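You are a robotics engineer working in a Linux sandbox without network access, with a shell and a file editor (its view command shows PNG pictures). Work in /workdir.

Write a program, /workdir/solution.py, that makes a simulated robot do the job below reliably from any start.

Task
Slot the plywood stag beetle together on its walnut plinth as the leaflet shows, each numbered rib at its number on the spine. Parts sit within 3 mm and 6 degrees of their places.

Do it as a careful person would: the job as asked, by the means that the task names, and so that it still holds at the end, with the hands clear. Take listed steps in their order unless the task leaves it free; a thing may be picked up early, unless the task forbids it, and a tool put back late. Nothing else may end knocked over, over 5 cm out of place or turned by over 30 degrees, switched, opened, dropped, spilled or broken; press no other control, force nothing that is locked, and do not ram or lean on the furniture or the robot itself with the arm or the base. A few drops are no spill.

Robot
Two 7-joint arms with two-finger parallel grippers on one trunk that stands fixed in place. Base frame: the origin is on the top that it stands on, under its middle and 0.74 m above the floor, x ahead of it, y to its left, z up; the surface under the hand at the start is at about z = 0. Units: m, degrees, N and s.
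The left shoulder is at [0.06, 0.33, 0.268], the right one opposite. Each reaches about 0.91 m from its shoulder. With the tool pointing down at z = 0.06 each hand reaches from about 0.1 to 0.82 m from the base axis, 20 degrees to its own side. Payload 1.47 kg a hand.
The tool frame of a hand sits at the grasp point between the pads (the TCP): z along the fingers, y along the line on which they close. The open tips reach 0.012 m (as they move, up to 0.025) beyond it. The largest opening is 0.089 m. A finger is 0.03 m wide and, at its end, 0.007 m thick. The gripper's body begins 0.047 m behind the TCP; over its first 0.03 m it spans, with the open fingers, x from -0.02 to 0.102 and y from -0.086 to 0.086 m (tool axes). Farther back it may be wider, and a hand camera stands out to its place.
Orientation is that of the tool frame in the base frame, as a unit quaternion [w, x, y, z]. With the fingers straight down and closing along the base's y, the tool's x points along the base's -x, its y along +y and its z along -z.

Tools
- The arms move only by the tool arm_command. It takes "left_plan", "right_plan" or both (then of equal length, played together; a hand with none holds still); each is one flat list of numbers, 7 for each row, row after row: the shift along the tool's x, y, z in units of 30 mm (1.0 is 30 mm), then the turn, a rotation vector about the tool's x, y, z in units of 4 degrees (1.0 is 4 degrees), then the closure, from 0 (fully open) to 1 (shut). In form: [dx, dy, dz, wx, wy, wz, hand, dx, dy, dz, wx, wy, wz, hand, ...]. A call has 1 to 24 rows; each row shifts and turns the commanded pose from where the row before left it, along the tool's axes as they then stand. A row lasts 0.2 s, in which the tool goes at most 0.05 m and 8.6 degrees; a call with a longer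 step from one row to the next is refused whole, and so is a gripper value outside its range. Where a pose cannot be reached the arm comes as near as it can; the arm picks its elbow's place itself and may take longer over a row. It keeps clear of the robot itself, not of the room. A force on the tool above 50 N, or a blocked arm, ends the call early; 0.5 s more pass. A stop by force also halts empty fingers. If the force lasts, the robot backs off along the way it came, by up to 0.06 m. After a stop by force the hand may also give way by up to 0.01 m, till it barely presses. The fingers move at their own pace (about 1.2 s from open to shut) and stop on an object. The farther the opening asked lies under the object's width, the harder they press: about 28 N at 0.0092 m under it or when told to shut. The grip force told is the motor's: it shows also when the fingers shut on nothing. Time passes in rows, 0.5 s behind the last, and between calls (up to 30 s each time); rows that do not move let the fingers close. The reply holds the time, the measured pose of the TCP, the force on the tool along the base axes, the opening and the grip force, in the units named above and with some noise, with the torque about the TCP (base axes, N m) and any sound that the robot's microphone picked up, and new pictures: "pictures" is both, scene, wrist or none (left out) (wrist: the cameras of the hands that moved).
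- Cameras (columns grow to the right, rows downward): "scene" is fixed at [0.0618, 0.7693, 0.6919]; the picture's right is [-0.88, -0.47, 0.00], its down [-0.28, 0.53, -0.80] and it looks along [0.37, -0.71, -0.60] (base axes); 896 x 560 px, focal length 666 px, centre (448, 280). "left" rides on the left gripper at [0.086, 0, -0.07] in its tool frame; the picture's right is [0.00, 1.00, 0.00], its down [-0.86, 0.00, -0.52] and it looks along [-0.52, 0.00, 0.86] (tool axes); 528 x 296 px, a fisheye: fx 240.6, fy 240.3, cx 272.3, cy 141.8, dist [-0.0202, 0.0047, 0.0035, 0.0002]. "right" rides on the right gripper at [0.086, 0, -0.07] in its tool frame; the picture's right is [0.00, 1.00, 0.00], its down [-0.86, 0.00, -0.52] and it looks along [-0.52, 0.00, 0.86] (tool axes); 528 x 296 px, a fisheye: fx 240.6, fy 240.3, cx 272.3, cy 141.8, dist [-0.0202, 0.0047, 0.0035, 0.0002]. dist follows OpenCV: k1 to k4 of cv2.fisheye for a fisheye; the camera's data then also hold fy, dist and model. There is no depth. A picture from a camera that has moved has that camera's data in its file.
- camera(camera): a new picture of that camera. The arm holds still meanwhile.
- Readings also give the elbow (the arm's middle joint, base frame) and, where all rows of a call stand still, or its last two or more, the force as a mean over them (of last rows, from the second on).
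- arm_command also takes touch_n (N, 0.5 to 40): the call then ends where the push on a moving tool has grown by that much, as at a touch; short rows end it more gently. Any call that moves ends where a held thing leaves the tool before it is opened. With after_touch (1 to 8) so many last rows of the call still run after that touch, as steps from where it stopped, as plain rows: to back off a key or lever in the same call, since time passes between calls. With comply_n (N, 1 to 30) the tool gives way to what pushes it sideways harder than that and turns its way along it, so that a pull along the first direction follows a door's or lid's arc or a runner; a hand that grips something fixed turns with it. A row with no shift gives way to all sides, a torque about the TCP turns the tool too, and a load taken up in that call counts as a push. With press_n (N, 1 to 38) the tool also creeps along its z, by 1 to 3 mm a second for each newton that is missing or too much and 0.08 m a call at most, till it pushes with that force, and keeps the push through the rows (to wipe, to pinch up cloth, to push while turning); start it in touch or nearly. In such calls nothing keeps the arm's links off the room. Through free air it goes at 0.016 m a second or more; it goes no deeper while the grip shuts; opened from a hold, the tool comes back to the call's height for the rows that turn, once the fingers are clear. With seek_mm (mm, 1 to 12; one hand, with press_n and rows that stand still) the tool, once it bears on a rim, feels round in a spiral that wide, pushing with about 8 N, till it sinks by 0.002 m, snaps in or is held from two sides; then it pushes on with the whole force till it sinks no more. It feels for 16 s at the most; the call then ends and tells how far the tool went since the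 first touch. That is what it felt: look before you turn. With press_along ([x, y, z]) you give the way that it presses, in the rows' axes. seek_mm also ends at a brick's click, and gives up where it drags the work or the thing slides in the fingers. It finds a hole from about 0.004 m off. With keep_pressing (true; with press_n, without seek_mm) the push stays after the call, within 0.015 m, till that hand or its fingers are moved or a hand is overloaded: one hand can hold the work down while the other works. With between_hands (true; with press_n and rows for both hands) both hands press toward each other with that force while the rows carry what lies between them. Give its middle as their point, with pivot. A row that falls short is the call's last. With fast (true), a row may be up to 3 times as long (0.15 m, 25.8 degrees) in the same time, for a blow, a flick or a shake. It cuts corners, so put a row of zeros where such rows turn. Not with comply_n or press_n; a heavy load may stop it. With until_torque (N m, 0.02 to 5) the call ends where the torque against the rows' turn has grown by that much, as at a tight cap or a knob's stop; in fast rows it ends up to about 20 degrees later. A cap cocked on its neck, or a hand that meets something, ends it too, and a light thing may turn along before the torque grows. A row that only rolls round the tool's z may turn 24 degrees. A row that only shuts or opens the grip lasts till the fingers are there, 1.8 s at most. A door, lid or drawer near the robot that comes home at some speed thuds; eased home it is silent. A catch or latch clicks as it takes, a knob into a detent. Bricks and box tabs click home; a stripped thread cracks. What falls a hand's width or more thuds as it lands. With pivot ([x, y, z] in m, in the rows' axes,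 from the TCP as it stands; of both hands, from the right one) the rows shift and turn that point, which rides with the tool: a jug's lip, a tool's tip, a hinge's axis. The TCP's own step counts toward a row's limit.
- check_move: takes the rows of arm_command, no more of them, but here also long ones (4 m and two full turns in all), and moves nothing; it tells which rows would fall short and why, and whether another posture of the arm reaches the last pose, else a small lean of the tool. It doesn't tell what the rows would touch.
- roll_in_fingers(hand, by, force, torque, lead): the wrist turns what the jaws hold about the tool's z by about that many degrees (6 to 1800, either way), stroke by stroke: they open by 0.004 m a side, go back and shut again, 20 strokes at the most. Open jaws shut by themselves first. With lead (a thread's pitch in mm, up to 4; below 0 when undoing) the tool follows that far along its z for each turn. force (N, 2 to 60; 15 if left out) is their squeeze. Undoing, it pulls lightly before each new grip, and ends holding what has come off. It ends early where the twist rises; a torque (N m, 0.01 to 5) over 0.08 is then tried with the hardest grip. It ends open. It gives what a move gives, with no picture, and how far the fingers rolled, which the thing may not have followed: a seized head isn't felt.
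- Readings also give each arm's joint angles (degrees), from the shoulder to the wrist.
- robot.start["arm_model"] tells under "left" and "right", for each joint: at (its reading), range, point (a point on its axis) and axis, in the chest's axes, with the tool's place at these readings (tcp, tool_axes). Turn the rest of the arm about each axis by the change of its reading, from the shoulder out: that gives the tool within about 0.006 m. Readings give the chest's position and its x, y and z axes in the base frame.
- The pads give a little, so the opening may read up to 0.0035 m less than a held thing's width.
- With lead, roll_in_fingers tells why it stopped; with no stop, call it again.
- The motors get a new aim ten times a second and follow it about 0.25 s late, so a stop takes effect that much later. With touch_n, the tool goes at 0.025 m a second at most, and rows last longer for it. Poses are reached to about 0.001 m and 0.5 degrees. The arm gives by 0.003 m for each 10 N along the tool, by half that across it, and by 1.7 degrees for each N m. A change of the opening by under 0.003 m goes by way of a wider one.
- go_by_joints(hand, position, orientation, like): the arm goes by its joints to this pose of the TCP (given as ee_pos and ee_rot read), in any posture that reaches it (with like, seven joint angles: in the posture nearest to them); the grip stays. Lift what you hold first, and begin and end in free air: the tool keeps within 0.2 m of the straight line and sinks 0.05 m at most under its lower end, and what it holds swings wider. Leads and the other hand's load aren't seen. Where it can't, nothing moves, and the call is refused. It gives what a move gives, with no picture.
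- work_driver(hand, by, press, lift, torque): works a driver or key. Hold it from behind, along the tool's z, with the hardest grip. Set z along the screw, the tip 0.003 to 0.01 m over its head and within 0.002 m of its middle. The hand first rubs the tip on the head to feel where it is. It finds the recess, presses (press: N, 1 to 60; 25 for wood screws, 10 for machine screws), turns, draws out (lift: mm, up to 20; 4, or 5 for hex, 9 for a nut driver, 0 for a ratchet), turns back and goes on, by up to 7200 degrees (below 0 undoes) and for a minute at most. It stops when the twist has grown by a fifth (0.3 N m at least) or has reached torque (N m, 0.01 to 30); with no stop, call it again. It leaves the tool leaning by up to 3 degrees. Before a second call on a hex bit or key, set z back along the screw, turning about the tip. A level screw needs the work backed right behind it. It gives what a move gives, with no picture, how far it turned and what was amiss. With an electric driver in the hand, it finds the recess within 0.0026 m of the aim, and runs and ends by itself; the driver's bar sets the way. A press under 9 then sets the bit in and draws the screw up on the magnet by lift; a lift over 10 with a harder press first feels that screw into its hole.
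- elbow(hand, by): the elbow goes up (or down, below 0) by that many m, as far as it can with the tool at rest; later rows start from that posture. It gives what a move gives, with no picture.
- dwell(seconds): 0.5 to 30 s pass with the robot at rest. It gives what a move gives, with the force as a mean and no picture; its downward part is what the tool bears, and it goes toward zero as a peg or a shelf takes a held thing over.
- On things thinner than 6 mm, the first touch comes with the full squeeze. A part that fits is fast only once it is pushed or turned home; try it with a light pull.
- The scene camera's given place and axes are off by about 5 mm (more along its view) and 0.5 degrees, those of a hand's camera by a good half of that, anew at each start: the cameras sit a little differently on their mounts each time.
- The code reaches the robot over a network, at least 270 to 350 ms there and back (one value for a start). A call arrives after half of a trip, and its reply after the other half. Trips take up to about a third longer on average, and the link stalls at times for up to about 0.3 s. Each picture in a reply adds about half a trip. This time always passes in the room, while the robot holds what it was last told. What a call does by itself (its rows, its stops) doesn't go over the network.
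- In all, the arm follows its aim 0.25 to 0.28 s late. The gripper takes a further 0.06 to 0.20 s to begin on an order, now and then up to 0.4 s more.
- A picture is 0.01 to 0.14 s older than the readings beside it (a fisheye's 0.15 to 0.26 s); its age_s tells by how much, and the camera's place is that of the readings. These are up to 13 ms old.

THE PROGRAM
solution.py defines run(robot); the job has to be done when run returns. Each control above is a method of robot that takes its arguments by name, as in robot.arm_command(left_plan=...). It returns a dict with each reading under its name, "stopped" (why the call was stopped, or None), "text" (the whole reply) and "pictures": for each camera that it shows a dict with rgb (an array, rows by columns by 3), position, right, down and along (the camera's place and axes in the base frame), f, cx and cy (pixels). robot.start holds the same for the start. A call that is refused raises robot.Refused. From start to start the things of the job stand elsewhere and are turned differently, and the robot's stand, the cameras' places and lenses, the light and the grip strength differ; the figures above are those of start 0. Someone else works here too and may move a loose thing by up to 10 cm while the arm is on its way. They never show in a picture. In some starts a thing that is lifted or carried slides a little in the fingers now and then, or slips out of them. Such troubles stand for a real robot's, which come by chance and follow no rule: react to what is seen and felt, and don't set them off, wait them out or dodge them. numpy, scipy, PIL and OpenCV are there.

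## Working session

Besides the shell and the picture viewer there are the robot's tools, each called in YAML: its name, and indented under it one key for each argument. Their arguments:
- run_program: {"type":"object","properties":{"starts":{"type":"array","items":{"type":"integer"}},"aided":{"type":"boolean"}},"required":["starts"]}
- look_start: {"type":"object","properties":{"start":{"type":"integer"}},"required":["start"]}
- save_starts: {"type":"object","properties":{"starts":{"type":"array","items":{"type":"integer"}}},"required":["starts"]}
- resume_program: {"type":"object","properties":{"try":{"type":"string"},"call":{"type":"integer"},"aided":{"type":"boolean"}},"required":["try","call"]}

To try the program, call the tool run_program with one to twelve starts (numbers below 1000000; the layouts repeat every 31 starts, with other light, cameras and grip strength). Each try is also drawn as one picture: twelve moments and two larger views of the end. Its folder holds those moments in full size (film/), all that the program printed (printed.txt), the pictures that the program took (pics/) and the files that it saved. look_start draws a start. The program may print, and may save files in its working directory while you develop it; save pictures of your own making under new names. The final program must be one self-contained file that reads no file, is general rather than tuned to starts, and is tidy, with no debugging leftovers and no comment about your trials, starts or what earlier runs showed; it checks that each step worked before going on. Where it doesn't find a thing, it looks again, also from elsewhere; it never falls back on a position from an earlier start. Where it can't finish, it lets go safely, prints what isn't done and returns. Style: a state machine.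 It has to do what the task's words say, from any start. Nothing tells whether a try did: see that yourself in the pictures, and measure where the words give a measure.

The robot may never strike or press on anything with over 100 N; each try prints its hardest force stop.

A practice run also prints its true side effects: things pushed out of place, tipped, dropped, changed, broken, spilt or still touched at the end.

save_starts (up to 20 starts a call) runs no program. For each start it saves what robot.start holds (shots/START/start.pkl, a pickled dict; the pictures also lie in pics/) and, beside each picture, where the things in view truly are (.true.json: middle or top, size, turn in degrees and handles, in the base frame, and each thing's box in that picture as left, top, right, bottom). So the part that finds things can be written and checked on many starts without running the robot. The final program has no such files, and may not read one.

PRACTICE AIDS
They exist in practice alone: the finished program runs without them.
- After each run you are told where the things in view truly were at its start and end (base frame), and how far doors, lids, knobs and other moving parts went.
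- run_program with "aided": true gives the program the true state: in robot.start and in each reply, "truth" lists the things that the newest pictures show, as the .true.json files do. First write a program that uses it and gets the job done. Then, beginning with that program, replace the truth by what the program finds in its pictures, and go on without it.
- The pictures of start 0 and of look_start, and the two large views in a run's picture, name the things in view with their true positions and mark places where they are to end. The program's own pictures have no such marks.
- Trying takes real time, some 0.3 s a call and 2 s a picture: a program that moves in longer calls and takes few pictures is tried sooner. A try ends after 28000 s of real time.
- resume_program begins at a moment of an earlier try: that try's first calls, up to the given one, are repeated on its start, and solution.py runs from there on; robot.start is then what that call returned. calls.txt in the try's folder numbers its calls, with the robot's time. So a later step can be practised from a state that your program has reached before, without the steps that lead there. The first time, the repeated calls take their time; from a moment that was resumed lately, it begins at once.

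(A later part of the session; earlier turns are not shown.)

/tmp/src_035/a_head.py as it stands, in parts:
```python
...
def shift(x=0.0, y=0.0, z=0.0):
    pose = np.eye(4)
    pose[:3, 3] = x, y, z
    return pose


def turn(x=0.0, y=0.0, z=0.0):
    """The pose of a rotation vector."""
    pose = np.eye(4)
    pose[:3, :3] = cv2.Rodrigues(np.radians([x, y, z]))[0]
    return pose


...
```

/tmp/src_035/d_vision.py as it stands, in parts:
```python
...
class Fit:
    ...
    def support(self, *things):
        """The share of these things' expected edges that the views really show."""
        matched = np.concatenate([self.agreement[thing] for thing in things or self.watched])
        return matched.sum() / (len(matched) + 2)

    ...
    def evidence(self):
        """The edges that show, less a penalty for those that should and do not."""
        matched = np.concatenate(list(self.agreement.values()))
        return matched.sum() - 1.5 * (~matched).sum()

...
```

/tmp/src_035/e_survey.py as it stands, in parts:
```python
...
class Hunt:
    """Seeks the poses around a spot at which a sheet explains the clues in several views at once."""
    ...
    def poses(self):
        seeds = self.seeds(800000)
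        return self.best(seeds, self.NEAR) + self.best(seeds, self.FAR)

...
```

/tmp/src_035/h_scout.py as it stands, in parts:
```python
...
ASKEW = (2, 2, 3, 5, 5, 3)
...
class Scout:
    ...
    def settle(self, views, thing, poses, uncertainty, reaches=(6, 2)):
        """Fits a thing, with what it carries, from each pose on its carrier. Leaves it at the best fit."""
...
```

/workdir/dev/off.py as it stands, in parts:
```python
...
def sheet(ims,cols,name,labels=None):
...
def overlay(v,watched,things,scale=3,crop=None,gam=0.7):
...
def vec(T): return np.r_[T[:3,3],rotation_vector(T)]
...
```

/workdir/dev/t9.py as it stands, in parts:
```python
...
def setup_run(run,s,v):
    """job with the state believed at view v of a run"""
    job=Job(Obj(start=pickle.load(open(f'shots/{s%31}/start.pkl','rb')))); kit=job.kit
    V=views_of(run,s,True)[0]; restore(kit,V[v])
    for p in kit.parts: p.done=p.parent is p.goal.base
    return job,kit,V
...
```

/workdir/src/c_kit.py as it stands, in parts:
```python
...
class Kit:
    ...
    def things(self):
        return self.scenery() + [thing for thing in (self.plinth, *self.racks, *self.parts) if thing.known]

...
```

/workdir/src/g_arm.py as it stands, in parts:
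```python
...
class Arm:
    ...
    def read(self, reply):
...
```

```bash
cd /workdir; sed -n '/^class Hunt/,$p' src/e_survey.py; cat > dev/t57.py <<'E'
exec(open('/workdir/dev/t9.py').read())
job,kit,V=setup_run('035',202,23); p=kit.neck; sc=job.scout; W=V[21:24]; ims=[]
p.parent=None; things=kit.things()
spot=np.array([570,432,8.]); P=Hunt(W,things,p,spot).poses()
for T in [*P,shift(570,432)@turn(z=96)]:
    f=sc.settle(W,p,[T],ASKEW,(4,2,2)); print(vec(T).round(),'->',vec(p.pose).round(),'%.2f %.0f'%(f.support(),f.evidence()))
for T in (shift(571.4,428.3,31.2)@turn(-129,117,14),p.pose):
    p.local=T
    ims+=[overlay(v,[p],kit.things(),4,(400,296)) for v in W]
sheet(ims,3,'v')
E
timeout 100 python dev/t57.py
```

```text
class Hunt:
    """Seeks the poses around a spot at which a sheet explains the clues in several views at once."""

    NEAR, FAR = 40, 110
    FLOORS = 0, 0, 6, 16, 16, 16, 16, 24, 32, 40, 48   # heights at which it may rest, each as often as is likely

    def __init__(self, views, things, part, spot):
        self.part, self.spot, self.random = part, spot, np.random.default_rng(0)
        self.furniture = [thing for thing in things if not isinstance(thing, Part)]
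        self.clues = [Clues(view, things, spot, self.FAR + int(part.radius)) for view in views]
        points, self.normals = part.prisms[0].outline(96)
        self.points, self.frame = points - points.mean(0), part.prisms[0].frame @ shift(*points.mean(0))

    def depths(self, axes):
        """How far the sheet reaches below its middle when turned so."""
        return 3 * np.abs(axes[:, 2, 2]) - (axes[:, 2, :2] @ self.points[:40].T).min(1)

    def possible(self, poses, within):
        """Those of the poses that are near the spot and not sunk into the table or the furniture."""
        poses = poses[np.linalg.norm(poses[:, :2, 3] - self.spot[:2], axis=1) < within]
        return poses[(distance_to(self.furniture, poses[..., 3]) > 0.5) & (self.depths(poses) < poses[:, 2, 3] + 3)]

    def seeds(self, number):
        """Random poses, many of them square, each with some point of the outline on some unexplained edge."""
        random, fresh = self.random, np.array([clues.fresh for clues in self.clues], float) + 1e-9
        view, *pixel = np.unravel_index(random.choice(fresh.size, number, p=fresh.ravel() / fresh.sum()), fresh.shape)
        rays = np.array([clues.rays for clues in self.clues])[(view, *pixel)]
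        origins = np.array([clues.origin for clues in self.clues])[view]
        angles = random.uniform(0, 360, (number, 3))
        angles -= angles % (1, 90, 180) * (random.random((number, 3)) < (0, 0.3, 0.5))
        axes = about_z(angles[:, 0]) @ spin(angles[:, 1], 1, 2) @ about_z(angles[:, 2])
        anchors = np.einsum("nij,nj->ni", axes, np.c_[random.choice(self.points, number), random.choice((-3, 3), number)])
        heights = random.choice(self.FLOORS, number) + self.depths(axes) + anchors[:, 2]
        return np.dstack([axes, origins + rays * ((heights - origins[:, 2]) / rays[:, 2])[:, None] - anchors])

    def rate(self, poses, count):
        """The merits of poses by so many points of the outline. One view alone counts for little."""
        batches, pale = np.array_split(poses, 1 + len(poses) // 4000), self.part.prisms[0].face == SHADED_PLY
        merits = np.array([np.concatenate([clues.rate(batch, self.points[:count], self.normals[:count], pale)
                                           for batch in batches]) for clues in self.clues])
        return merits.sum(0) - 0.7 * merits.max(0)

    def improve(self, poses, count, size):
        """For each pose the best of some that lie a random step away."""
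        steps = np.insert(self.random.normal(0, size, (len(poses), 9, 6)), 0, 0, axis=1).reshape(-1, 6)
        levers = np.r_[self.points.std(0)[::-1], np.linalg.norm(self.points.std(0))]
        tried = poses.repeat(10, axis=0)
        tried[..., :3] = tried[..., :3] @ Rotation.from_rotvec(steps[:, 3:] / levers).as_matrix()
        tried[..., 3] += steps[:, :3]
        return tried[10 * np.arange(len(poses)) + self.rate(tried, count).reshape(-1, 10).argmax(1)]

    def poses(self):
        seeds = self.seeds(800000)
        return self.best(seeds, self.NEAR) + self.best(seeds, self.FAR)

    def best(self, poses, within):
        """A few unlike poses of the part within a distance of the spot, grown from these seeds."""
        found = []
        for radius, count, keep, rounds in ((3, 6, 60000, 0), (3, 16, 8000, 0), (3, 48, 1200, 5), (2, 64, 400, 5),
                                            (1, 96, 150, 5), (0, 96, 100, 5), (0, 96, 100, 0)):
            for clues in self.clues:
                clues.tolerate(radius)
            poses = self.possible(poses, within)
            poses = poses[np.argsort(-self.rate(poses, count))[:keep]]
            for _ in range(rounds):
                poses = self.improve(poses, count, 0.6 * (radius + 1))
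        for pose in poses:
            pose = np.vstack([pose, (0, 0, 0, 1)]) @ inverse(self.frame)
            if len(found) < 8 and all(self.part.distance(pose, other) > 4 + len(found) for other in found):
                found.append(pose)
        return found


def levelled(part):
    """The nearest pose in which a part would stand or lie squarely on the table, a rack or the plinth."""
    axis, middle = np.abs(part.pose[2, :3]).argmax(), shift(*part.centre)
    up = part.pose[:3, axis] * np.sign(part.pose[2, axis])
    pose = middle @ turn(*np.degrees(np.cross(up, (0, 0, 1)))) @ inverse(middle) @ part.pose
    return shift(z=min(np.subtract([*LEVELS.values()], apply(pose, part.points)[:, 2].min()), key=abs)) @ pose
[573. 424.  28. -85.  79.  68.] -> [572. 424.  27. -84.  79.  69.] 0.87 75
[570. 438.  12.  28. -22.  93.] -> [570. 439.  11.  27. -21.  92.] 0.96 120
[569. 439.   5.  27. -21.  94.] -> [569. 439.   6.  26. -20.  92.] 0.93 110
[ 572.  422.   29. -117.  107.   33.] -> [ 572.  423.   31. -117.  108.   33.] 0.95 100
[573. 416.  29. -81. -89. -48.] -> [573. 416.  28. -83. -89. -49.] 0.83 55
[ 572.  427.   34. -126.  115.   17.] -> [ 572.  427.   34. -127.  116.   19.] 0.96 104
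[569. 442.  17.  44.  54. -76.] -> [570. 442.  17.  44.  54. -76.] 0.84 66
[ 573.  423.   34.  -97. -105.  -34.] -> [ 573.  423.   35.  -98. -107.  -33.] 0.88 66
[573. 420.  30. -82. -89. -48.] -> [573. 421.  32. -84. -90. -48.] 0.82 54
[ 572.  424.   28. -123.  110.   28.] -> [ 572.  425.   30. -122.  111.   28.] 0.94 97
[569. 438.  12.  33. -24.  91.] -> [570. 438.  12.  32. -24.  91.] 0.88 71
[569. 440.   6.  17.  25. -82.] -> [569. 439.   8.  18.  24. -83.] 0.96 120
[570. 441.  14.  42.  52. -77.] -> [570. 439.  13.  40.  50. -77.] 0.83 62
[ 573.  421.   32. -106.   99.   45.] -> [ 573.  421.   33. -108.  100.   45.] 0.93 78
[572. 427.  27. -87.  80.  70.] -> [571. 428.  25. -84.  79.  69.] 0.82 66
[571. 433.  30. 116. 131. -10.] -> [571. 433.  30. 117. 131. -11.] 0.87 76
[570. 432.   0.   0.   0.  96.] -> [570. 432.   1.   0.   1.  96.] 0.97 119
```

View /workdir/pics/v.png

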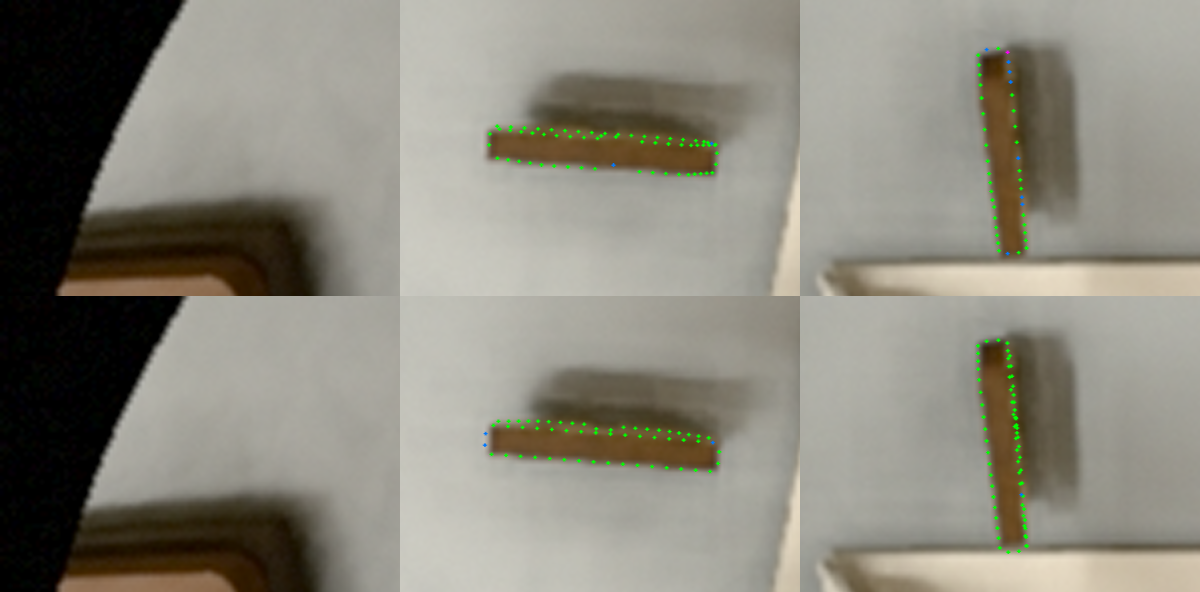

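```bash
cd /workdir; wc -l src/*.py; cat src/j_job.py
```

```text
    74 src/a_head.py
   184 src/b_shapes.py
   341 src/c_kit.py
   243 src/d_vision.py
   242 src/e_survey.py
   192 src/f_reach.py
   399 src/g_arm.py
   220 src/h_scout.py
   220 src/i_plan.py
   260 src/j_job.py
  2375 total


# ---------------------------------------------------------------- the job

PATIENCE = 9   # troubles put up with on the way from one seated part to the next


class Job:
    """The state machine: each state does one step, checks it, and returns the next state.

    survey > choose > approach > grip > carry > (hand_over > carry) > align > (hold_up) > insert > (draw_plinth) >
    release > verify > choose ... > review > finish. For a part that is hemmed in, draw_out takes the place of grip.
    A Trouble leads through recover to survey, choose or carry, or at last to give_up.
    """

    def __init__(self, robot):
        self.kit = Kit()
        self.arms = left, right = Arm(robot, self.kit, "left"), Arm(robot, self.kit, "right")
        left.other, right.other = right, left
        self.scout, self.planner = Scout(self.kit, self.arms), Planner(self.kit, self.arms)
        self.early = []   # parts to be set aside before the model shuts them in
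        self.part = self.stance = self.grasp = None
        self.surveyed, self.troubles = False, Counter()

    def run(self):
        state = self.survey
        while state:
            try:
                state = state()
            except Trouble as trouble:
                state = self.recover(trouble)

    @property
    def stage(self):
        return len(self.kit.todo())

    @property
    def holding(self):
        return self.part is not None and self.part.held

    def resume(self):
        return self.carry if self.holding else self.choose

    def recover(self, trouble):
        print("Trouble:", trouble)
        if isinstance(trouble, Lost) and trouble.thing in self.kit.parts:
            trouble.thing.lose()
        elif self.stance and not isinstance(trouble, Lost):
            self.planner.failures.append(self.stance)
            if isinstance(trouble, NoWay):
                self.part.dead_ends.append(self.stance)
        self.surveyed &= not isinstance(trouble, Surprise)
        self.stance = None
        self.troubles[self.stage] += 1
        if self.troubles[self.stage] > PATIENCE:
            return self.give_up
        return self.resume if self.surveyed else self.survey

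    # ---- fetching a part

    def survey(self):
        self.scout.survey()
        self.surveyed = True
        self.early = [part for count, part in enumerate(self.kit.todo())
                      if count and not part.held and self.planner.shut_in(part, count)]
        return self.resume

    def choose(self):
        if not self.kit.todo():
            return self.review
        due = self.kit.todo()[0]
        for self.part in (*self.early, due, *self.kit.around(due)):
            self.stance = self.planner.take(self.part, self.kit.earlier(self.part))
            can_wait = self.part in self.early and self.part is not due and self.stance.cost > 2.5 * DETOUR
            if self.stance and (not can_wait or self.planner.shut_in(self.part, 1)):
                return self.approach
        self.part, self.stance = due, NO_STANCE if due.parent or due in self.kit.eyes else self.planner.draw_out(due)
        if self.stance:
            return self.approach
        raise Lost(due, "is out of reach") if due.parent is None else Surprise(f"the {due.name} is out of reach")

    def approach(self):
        part, stance = self.part, self.stance
        part.attach(part.parent, stance.pose)
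        stance.arm.set_gap(stance.gap)
        stance.arm.hover(stance)
        views = [stance.arm.picture()]
        self.scout.confirm(views, part.root)
        if part.parent and self.scout.fit(views, part, IN_SLOT, (3, 2)).denies(part, 0.35):
            raise Lost(part)
        if max(separation(part.pose, stance.pose)) > 5:
            return self.choose
        return self.draw_out if stance.seat else self.grip

    def draw_out(self):
        """Draws a part that is hemmed in aside under a finger tip."""
        stance, arm = self.stance, self.stance.arm
        way = stance.seat.pose @ inverse(stance.pose)
        arm.move((shift(z=-4) @ self.part.pose @ stance.grasp.tool, 3), touch_n=3)
        arm.move((way @ arm.aim, 3.5), touch_n=20, press_n=5, press_along=(-arm.aim[2, :3]).tolist())
        arm.aim = arm.pose
        arm.move((stance.back @ arm.aim, 6))
        self.part.local = way @ self.part.local
        raise Lost(self.part, "had to be drawn out")

    def grip(self):
        arm, back, goal = self.stance.arm, self.stance.back, self.part.goal
        half_in = self.part.parent is goal.base and separation(self.part.local, goal.place)[0] < goal.snug + 3
        self.part.leave_trail()
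        self.close_on_part(self.stance)
        if half_in:
            self.stance = self.stance._replace(seat=goal)
            return self.insert
        arm.move((shift(*14 * unit(back[:3, 3])) @ arm.aim, 4), (back @ arm.aim, 15))
        return self.carry

    def close_on_part(self, stance):
        arm, part, grasp = stance.arm, self.part, stance.grasp
        tool = part.pose @ inverse(stance.pose) @ stance.tool
        legs = [(shift(*share * stance.back[:3, 3]) @ tool, pace) for share, pace in ((0.7, 10), (0.15, 5), (0, 2.5))]
        arrived = arm.move(*legs, touch_n=4)
        if arrived:
            arm.set_gap(0)
        elif arm.stopped and not part.parent:
            part.bumps.append(arm.bump())
        if not arrived or not -3.5 < arm.gap - grasp.width < 2.5:
            missing = arm.gap < 2.5 and not part.held if part.parent else arrived
            arm.set_gap(stance.gap)
            arm.move((stance.back @ tool, 8))
            if missing:
                self.planner.failures.append(stance)
                part.haunts = [seat for seat in part.haunts if seat.base is not part.parent]
                raise Lost(part, "was not between the fingers")
            raise Trouble(f"the {part.name} was not gripped")
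        along, _, deep = (inverse(arm.pose) @ tool)[:3, 3]
        part.parent, part.local, part.bumps = arm, shift(along, 0, deep) @ inverse(grasp.tool), []
        self.grasp = grasp

    # ---- putting it in

    def carry(self):
        self.stance = self.planner.give(self.part, self.grasp, self.kit.earlier(self.part))
        if not self.stance:
            raise Trouble(f"the {self.part.name} cannot be put anywhere")
        if self.stance.taker:
            return self.hand_over
        self.stance.arm.hover(self.stance)
        return self.align

    def has_slid(self, views):
        """Finds the part in the fingers. Tells whether the grasp has changed so much that a new plan is due."""
        self.scout.find_in_fingers(views, self.part, doubted=self.troubles[self.stage] > 0)
        tool = inverse(self.part.local)
        slid = max(separation(tool, self.grasp.tool)) > 3.5
        if slid:
            self.grasp = self.grasp._replace(tool=tool)
        return slid

    def hand_over(self):
        giver, taker = self.stance, self.stance.taker
        giver.arm.go(giver.tool, giver.joints)
        if self.has_slid(self.scout.watch(giver, self.part)):
            return self.carry
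        taker.arm.set_gap(taker.gap)
        taker.arm.hover(taker, priority=False)
        self.close_on_part(taker)
        giver.arm.set_gap(giver.gap)
        giver.arm.move((giver.back @ giver.arm.aim, 6))
        return self.carry

    def align(self):
        stance, base = self.stance, self.stance.seat.base
        views = self.scout.watch(stance, self.part)
        self.scout.confirm(views, base.root)
        if base.parent:
            self.scout.fit(views, base, IN_MODEL, (3, 2))
        unseen = len(views) < 2 or hidden(self.part, views[0].pose, self.kit.resting())
        if unseen and (self.part not in self.kit.eyes or self.troubles[self.stage]):
            return self.hold_up
        return self.carry if self.has_slid(views) else self.insert

    def hold_up(self):
        """Shows a part to the other hand's camera, which cannot see it over its seat."""
        stance = self.planner.to_show(self.part, self.grasp)
        if stance:
            stance.arm.go(stance.tool, stance.joints)
        if self.has_slid(self.scout.watch(stance or self.stance, self.part)):
            return self.carry
        stance.arm.hover(self.stance)
        return self.insert

    def insert(self):
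        part, arm, seat = self.part, self.stance.arm, self.stance.seat
        twins = (seat.pose @ symmetry for symmetry in part.turns)
        tool = min(twins, key=lambda twin: separation(twin, self.stance.pose)[1]) @ inverse(part.local)
        part.haunts = [seat, *part.haunts[:1]]
        over = shift(z=min(seat.stroke + 3, (arm.aim - tool)[2, 3])) @ tool
        if not (arm.move((over, 3), touch_n=3) and arm.lower(tool, seat)):
            arm.move((shift(z=seat.stroke + 15) @ arm.aim, 4))
            raise Trouble(f"the {part.name} does not go in")
        return self.draw_plinth if seat is self.kit.arches[1].goal else self.release

    def draw_plinth(self):
        """Where the robot's own body bars a later goal, draws the plinth away a little by its middle arch."""
        arm, way = self.stance.arm, self.planner.plinth_shift()
        if way.any():
            start = arm.aim
            arm.other.make_way(arm.balls(arm.joints))
            arm.move((shift(*way) @ start, 2), touch_n=20)
            self.kit.plinth.local = shift(*(arm.pose - start)[:2, 3]) @ self.kit.plinth.local
        return self.release

    def release(self):
        arm = self.stance.arm
        self.part.sit(self.stance.seat)
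        arm.let_go(self.stance.gap)
        if self.part in self.early:
            self.early.remove(self.part)
        return self.verify

    def verify(self):
        views = [arm.picture() for arm in self.arms]
        self.scout.confirm(views, self.part.root)
        if not self.scout.sits_well(views, self.part):
            raise Lost(self.part, "does not sit well")
        return self.choose

    # ---- ending

    def review(self):
        views = self.scout.circle_plinth(70)
        self.scout.confirm(views, self.kit.plinth)
        for part in self.kit.parts:
            if part is not self.kit.neck:   # the head hides it, and holds it down
                part.done = self.scout.sits_well(views, part)
        return self.finish

    def give_up(self):
        """Sets down what a hand still holds, on a free spot if the hand can get to one."""
        with suppress(Trouble):
            if self.holding:
                arm, stance = self.part.parent, self.planner.to_table(self.part, self.grasp)
                with suppress(NoWay):
                    if stance:
                        arm.hover(stance)
                arm.move((shift(z=-arm.aim[2, 3]) @ arm.aim, 3), touch_n=2)
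                self.part.attach(None, self.part.pose)
                arm.let_go(opening(self.grasp, 10))
        return self.finish

    def finish(self):
        for arm in self.arms:
            with suppress(Trouble):
                arm.go(arm.parking(45, 300))
        left = ", ".join(part.name for part in self.kit.todo())
        print(f"Not done: {left}" if left else "The beetle is complete.")


def run(robot):
    Job(robot).run()
```

```bash
cd /workdir; cat src/i_plan.py
```

```text
# ---------------------------------------------------------------- choosing hands and grasps

# how far off a part the hand pauses to look at it, how far the closing fingers tilt it, and which way the hand leaves
Manner = namedtuple("Manner", "lift cost tilt way", defaults=[0, 0, way_out])
PLAINLY = [Manner(60), Manner(38, 4)]
TILTING = [Manner(plain.lift, plain.cost + 7, tilt) for tilt in (15, -15) for plain in PLAINLY]
FROM_THE_SIDE = [Manner(120, 12, 0, way_back)]
DETOUR = 15   # the cost of a change of grasp
BETWEEN_ARMS = shift(340, 0, 260)


class Stance(namedtuple("Stance", "cost arm grasp pose tool gap joints back seat taker", defaults=[None] * 9)):
    """An arm at a part that has this pose: the hand's pose and opening, the posture, and the shift to draw back by.

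    When the arm gives the part up there, a seat takes it or the other arm in the taker's stance.
    """

    def plus(self, cost):
        return self._replace(cost=self.cost + cost)

    def resembles(self, other):
        return bool(self) and self.arm is other.arm and np.abs(self.joints - other.joints)[:6].max() < 30

    def __bool__(self):
        return bool(self.cost < np.inf)

    def __lt__(self, other):
        return self.cost < other.cost


NO_STANCE = Stance(np.inf)


def both_ways(grasps):
    """Each grasp with the camera on either side, the best first; better where the camera overlooks the part."""
    tools = [(grasp, grasp.tool @ turn(z=flip)) for grasp in grasps for flip in (0, 180)]
    return sorted((grasp._replace(tool=tool, cost=grasp.cost + 0.7 * (tool[0, 3] * tool[0, 0] > 10))
                   for grasp, tool in tools), key=lambda grasp: grasp.cost)


def opening(grasp, spare):
    return min(grasp.width + spare, 88)


def fit_together(giving, taking):
    """Whether two hands can have these grasps at once, and come and go along their fingers."""
    if giving.tool[:3, 2] @ taking.tool[:3, 2] > 0.55:
        return False
    points = apply(giving.tool, hand_points(opening(giving, 10)))
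    points = np.vstack([points + distance * way for distance in (0, 15, 30)
                        for way in (taking.tool[:3, 2], -giving.tool[:3, 2])])
    return hand_distance(taking.tool, opening(taking, 10), points) > 2.5


def meeting_poses(arm, giving, taking):
    """Poses of a part in the air, at which each of the two hands comes from about its own side."""
    backs = -giving.tool[:3, 2], -taking.tool[:3, 2]
    up = unit(backs[0] + backs[1]) if backs[0] @ backs[1] > -0.9999 else giving.tool[:3, 0]
    left = unit(backs[0] - backs[1]) * arm.side
    level = np.eye(4)
    level[:3, :3] = np.cross(left, up), left, up
    return [BETWEEN_ARMS @ turn(z=yaw) @ turn(x=roll) @ turn(y=pitch) @ level
            for yaw in (0, 30, -30) for roll in (0, 25, -25) for pitch in (0, -35)]


class Planner:
    """Finds stances. An "onward" function tells the best way for an arm to be rid of a part in a grasp."""

    def __init__(self, kit, arms):
        self.kit, self.arms = kit, arms
        self.failures = []   # stances that did not work

    def doubt(self, arm, tool):
        return sum(6 for failed in self.failures if failed.arm is arm and max(separation(failed.tool, tool)) < 8)

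    def tightness(self, part, tool, gap, way=way_out):
        """The cost of the hand's nearness to other things. A part that is held already may make do with less room."""
        clearance = hand_clearance(tool, gap, self.kit.resting(part) + part.bumps, way)
        return 4 / max(clearance, 0.3) if clearance > (-1.5 if part.held else 0.5) else np.inf

    def stance(self, arm, part, grasp, pose, spares, manner):
        """The best way for an arm to have this grasp on a part at this pose, or at one that looks the same.

        spares are the amounts by which the hand may be opened wider there, the most welcome first.
        """
        best, askew = NO_STANCE, shift(z=14) @ turn(x=manner.tilt) @ shift(z=-14)
        for twin in (pose @ symmetry for symmetry in part.turns):
            tool, cost, gap = twin @ grasp.tool @ askew, np.inf, 0
            for rank, wider in enumerate(opening(grasp, spare) for spare in spares):
                if tool[2, 2] < 0.1 and rank + 0.6 < min(cost, best.cost):
                    risk = self.tightness(part, tool, wider, manner.way) + self.doubt(arm, tool)
                    cost, gap = min((cost, gap), (rank + risk, wider))
            if cost < best.cost:
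                back = shift(*manner.lift * manner.way(tool))
                joints, awkward = arm.posture(tool, back)
                stance = Stance(cost + awkward, arm, grasp, twin, tool, gap, joints, back)
                best = min(best, stance.plus(2 * DETOUR * sum(map(stance.resembles, part.dead_ends))))
        return best

    def pick(self, part, pose, onward, manners=PLAINLY):
        """The best stance in which to take a part from this pose, the cost of going on included."""
        best = NO_STANCE
        for manner, grasp, arm in itertools.product(manners, both_ways(part.grasps), self.arms):
            cost = manner.cost + grasp.cost
            if cost + 2 < best.cost and (grasp.width == 6 or not manner.tilt):
                stance = self.stance(arm, part, grasp, pose, (20, 14) if manner.tilt else (14, 10, 6), manner).plus(cost)
                if stance < best:
                    best = min(best, stance.plus(onward(arm, part, grasp).cost))
        return best

    def to_seat(self, seats, arm, part, grasp):
        """Into the best of these seats, each given with the cost of getting from there to the goal."""
        best = NO_STANCE
        for cost, seat in seats:
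            if cost < best.cost and way_out(seat.pose @ grasp.tool)[2] > 0.9:
                stance = self.stance(arm, part, grasp, seat.pose, (7, 5), Manner(seat.stroke + 15))
                best = min(best, stance.plus(cost)._replace(seat=seat))
        return best

    def to_other_hand(self, takings, arm, part, giving):
        """To the other arm, in the best of its grasps, each given with the cost of going on from it."""
        best = NO_STANCE
        for (cost, taking), symmetry in itertools.product(takings[arm.other], part.turns):
            twin = taking._replace(tool=symmetry @ taking.tool)
            if cost + 5 < best.cost and fit_together(giving, twin):
                for pose in meeting_poses(arm, giving, twin):
                    giver, taker = self.in_the_air(arm, giving, pose), self.in_the_air(arm.other, twin, pose)
                    if giver and taker:
                        best = min(best, giver.plus(taker.cost + cost)._replace(taker=taker))
        return best

    def in_the_air(self, arm, grasp, pose):
        tool = pose @ grasp.tool
        back = shift(*-90 * tool[:3, 2])
        joints, awkward = arm.posture(tool, back)
        return Stance(awkward + self.doubt(arm, tool), arm, grasp, pose, tool, opening(grasp, 10), joints, back)

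    def to_show(self, part, grasp):
        """Up between the arms, with a face toward the other one."""
        return min(self.in_the_air(part.parent, grasp, BETWEEN_ARMS @ turn(z=yaw)) for yaw in (0, 180))

    def stands(self, part, earlier):
        """The vacant stands, each with the cost of getting from it to the goal once the earlier parts are in."""
        vacant, onward = [seat for seat in part.stands if self.kit.vacant(part, seat)], partial(self.to_seat, [(0, part.goal)])
        with self.kit.imagining(earlier):
            costs = [DETOUR + self.pick(part, seat.pose, onward).cost for seat in vacant]
        return sorted(zip(costs, vacant), key=lambda stand: stand[0])

    def onwards(self, part, earlier):
        """Ever more roundabout onward functions. With earlier parts still to be placed, none leads to the goal."""
        seats = [] if earlier else [(0, part.goal)]
        yield partial(self.to_seat, seats)
        seats = seats + self.stands(part, earlier)
        yield partial(self.to_seat, seats)
        takings = {arm: sorted(((DETOUR + grasp.cost + self.to_seat(seats, arm, part, grasp).cost, grasp)
                                for grasp in both_ways(part.grasps)), key=lambda taking: taking[0])
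                   for arm in self.arms}
        yield partial(self.to_other_hand, takings)
        if part.root is part:
            yield partial(self.to_seat, [(3 * DETOUR, bed) for bed in part.beds if self.kit.vacant(part, bed)])

    def first_good(self, part, earlier, plan):
        """The best of what plan makes of the onward functions, trying no more of them than is worth while."""
        best = NO_STANCE
        for number, onward in enumerate(self.onwards(part, earlier), 1):
            best = min(best, plan(onward))
            if best.cost < 8 + number * DETOUR:
                break
        return best

    def take(self, part, earlier):
        manners = PLAINLY + ([] if part.parent else FROM_THE_SIDE if part in self.kit.eyes else TILTING)
        return self.first_good(part, earlier, partial(self.pick, part, part.pose, manners=manners))

    def give(self, part, grasp, earlier):
        return self.first_good(part, earlier, lambda onward: onward(part.parent, part, grasp))

    def draw_out(self, part):
        """The stance of a shut hand on a loose part that cannot be taken, with a seat to which it can draw the part."""
        ways = [shift(*distance * about_z(azimuth)[:, 0]) for distance in (20, 45, 80) for azimuth in range(0, 360, 30)]
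        ends = sorted(self.pick(part, way @ part.pose, lambda *_: Stance(np.linalg.norm(way[:3, 3]) / 30))._replace(back=way)
                      for way in ways if self.kit.slides(part, way))
        starts = sorted(self.stance(arm, part, press, part.pose, (0,), Manner(38)).plus(press.cost)
                        for press in both_ways(presses(part)) for arm in self.arms)
        for way, start in itertools.product([end.back for end in ends if end], filter(None, starts)):
            path = np.linspace(start.tool, way @ start.tool, 6)
            if all(self.tightness(part, tool, 0) < 3 for tool in path) and start.arm.leeway(start.tool, way, start.joints) > 0:
                return start._replace(seat=self.kit.seat_at(way @ part.pose))
        return NO_STANCE

    def shut_in(self, part, count):
        """Whether a part could hardly be moved any more once so many of the earlier parts are in their places."""
        earlier = self.kit.earlier(part)
        with self.kit.imagining(earlier[:count]):
            stance = self.take(part, earlier[count:])
            return not stance or hand_clearance(stance.tool, stance.gap, earlier[:count]) < 1.5

    def to_table(self, part, grasp):
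        """Onto a free spot of the table."""
        spots = [shift(x, y) for x in (250, 350, 450) for y in range(-500, 501, 100)]
        seats = [(0, self.kit.seat_at(spot)) for spot in spots if self.kit.room_for(part, spot)]
        return self.to_seat(seats, part.parent, part, grasp)

    def within_reach(self, part):
        """Whether a hand can get at a part's goal when its turn comes."""
        with self.kit.imagining(self.kit.earlier(part)):
            return any(self.to_seat([(0, part.goal)], arm, part, grasp)
                       for grasp in both_ways(part.grasps) for arm in self.arms)

    def plinth_shift(self):
        """A small shift of the plinth along itself, if some goal is within reach only that way."""
        plinth, before = self.kit.plinth, self.kit.plinth.local
        ways = [distance * before[:2, 0] for distance in (0, 43, -43)]
        for way in ways:
            plinth.local = shift(*way) @ before
            fine = all(map(self.within_reach, self.kit.todo()[1:]))
            plinth.local = before
            if fine and (not way.any() or self.kit.room_for(plinth, shift(*way) @ before)):
                return way
        return ways[0]
```

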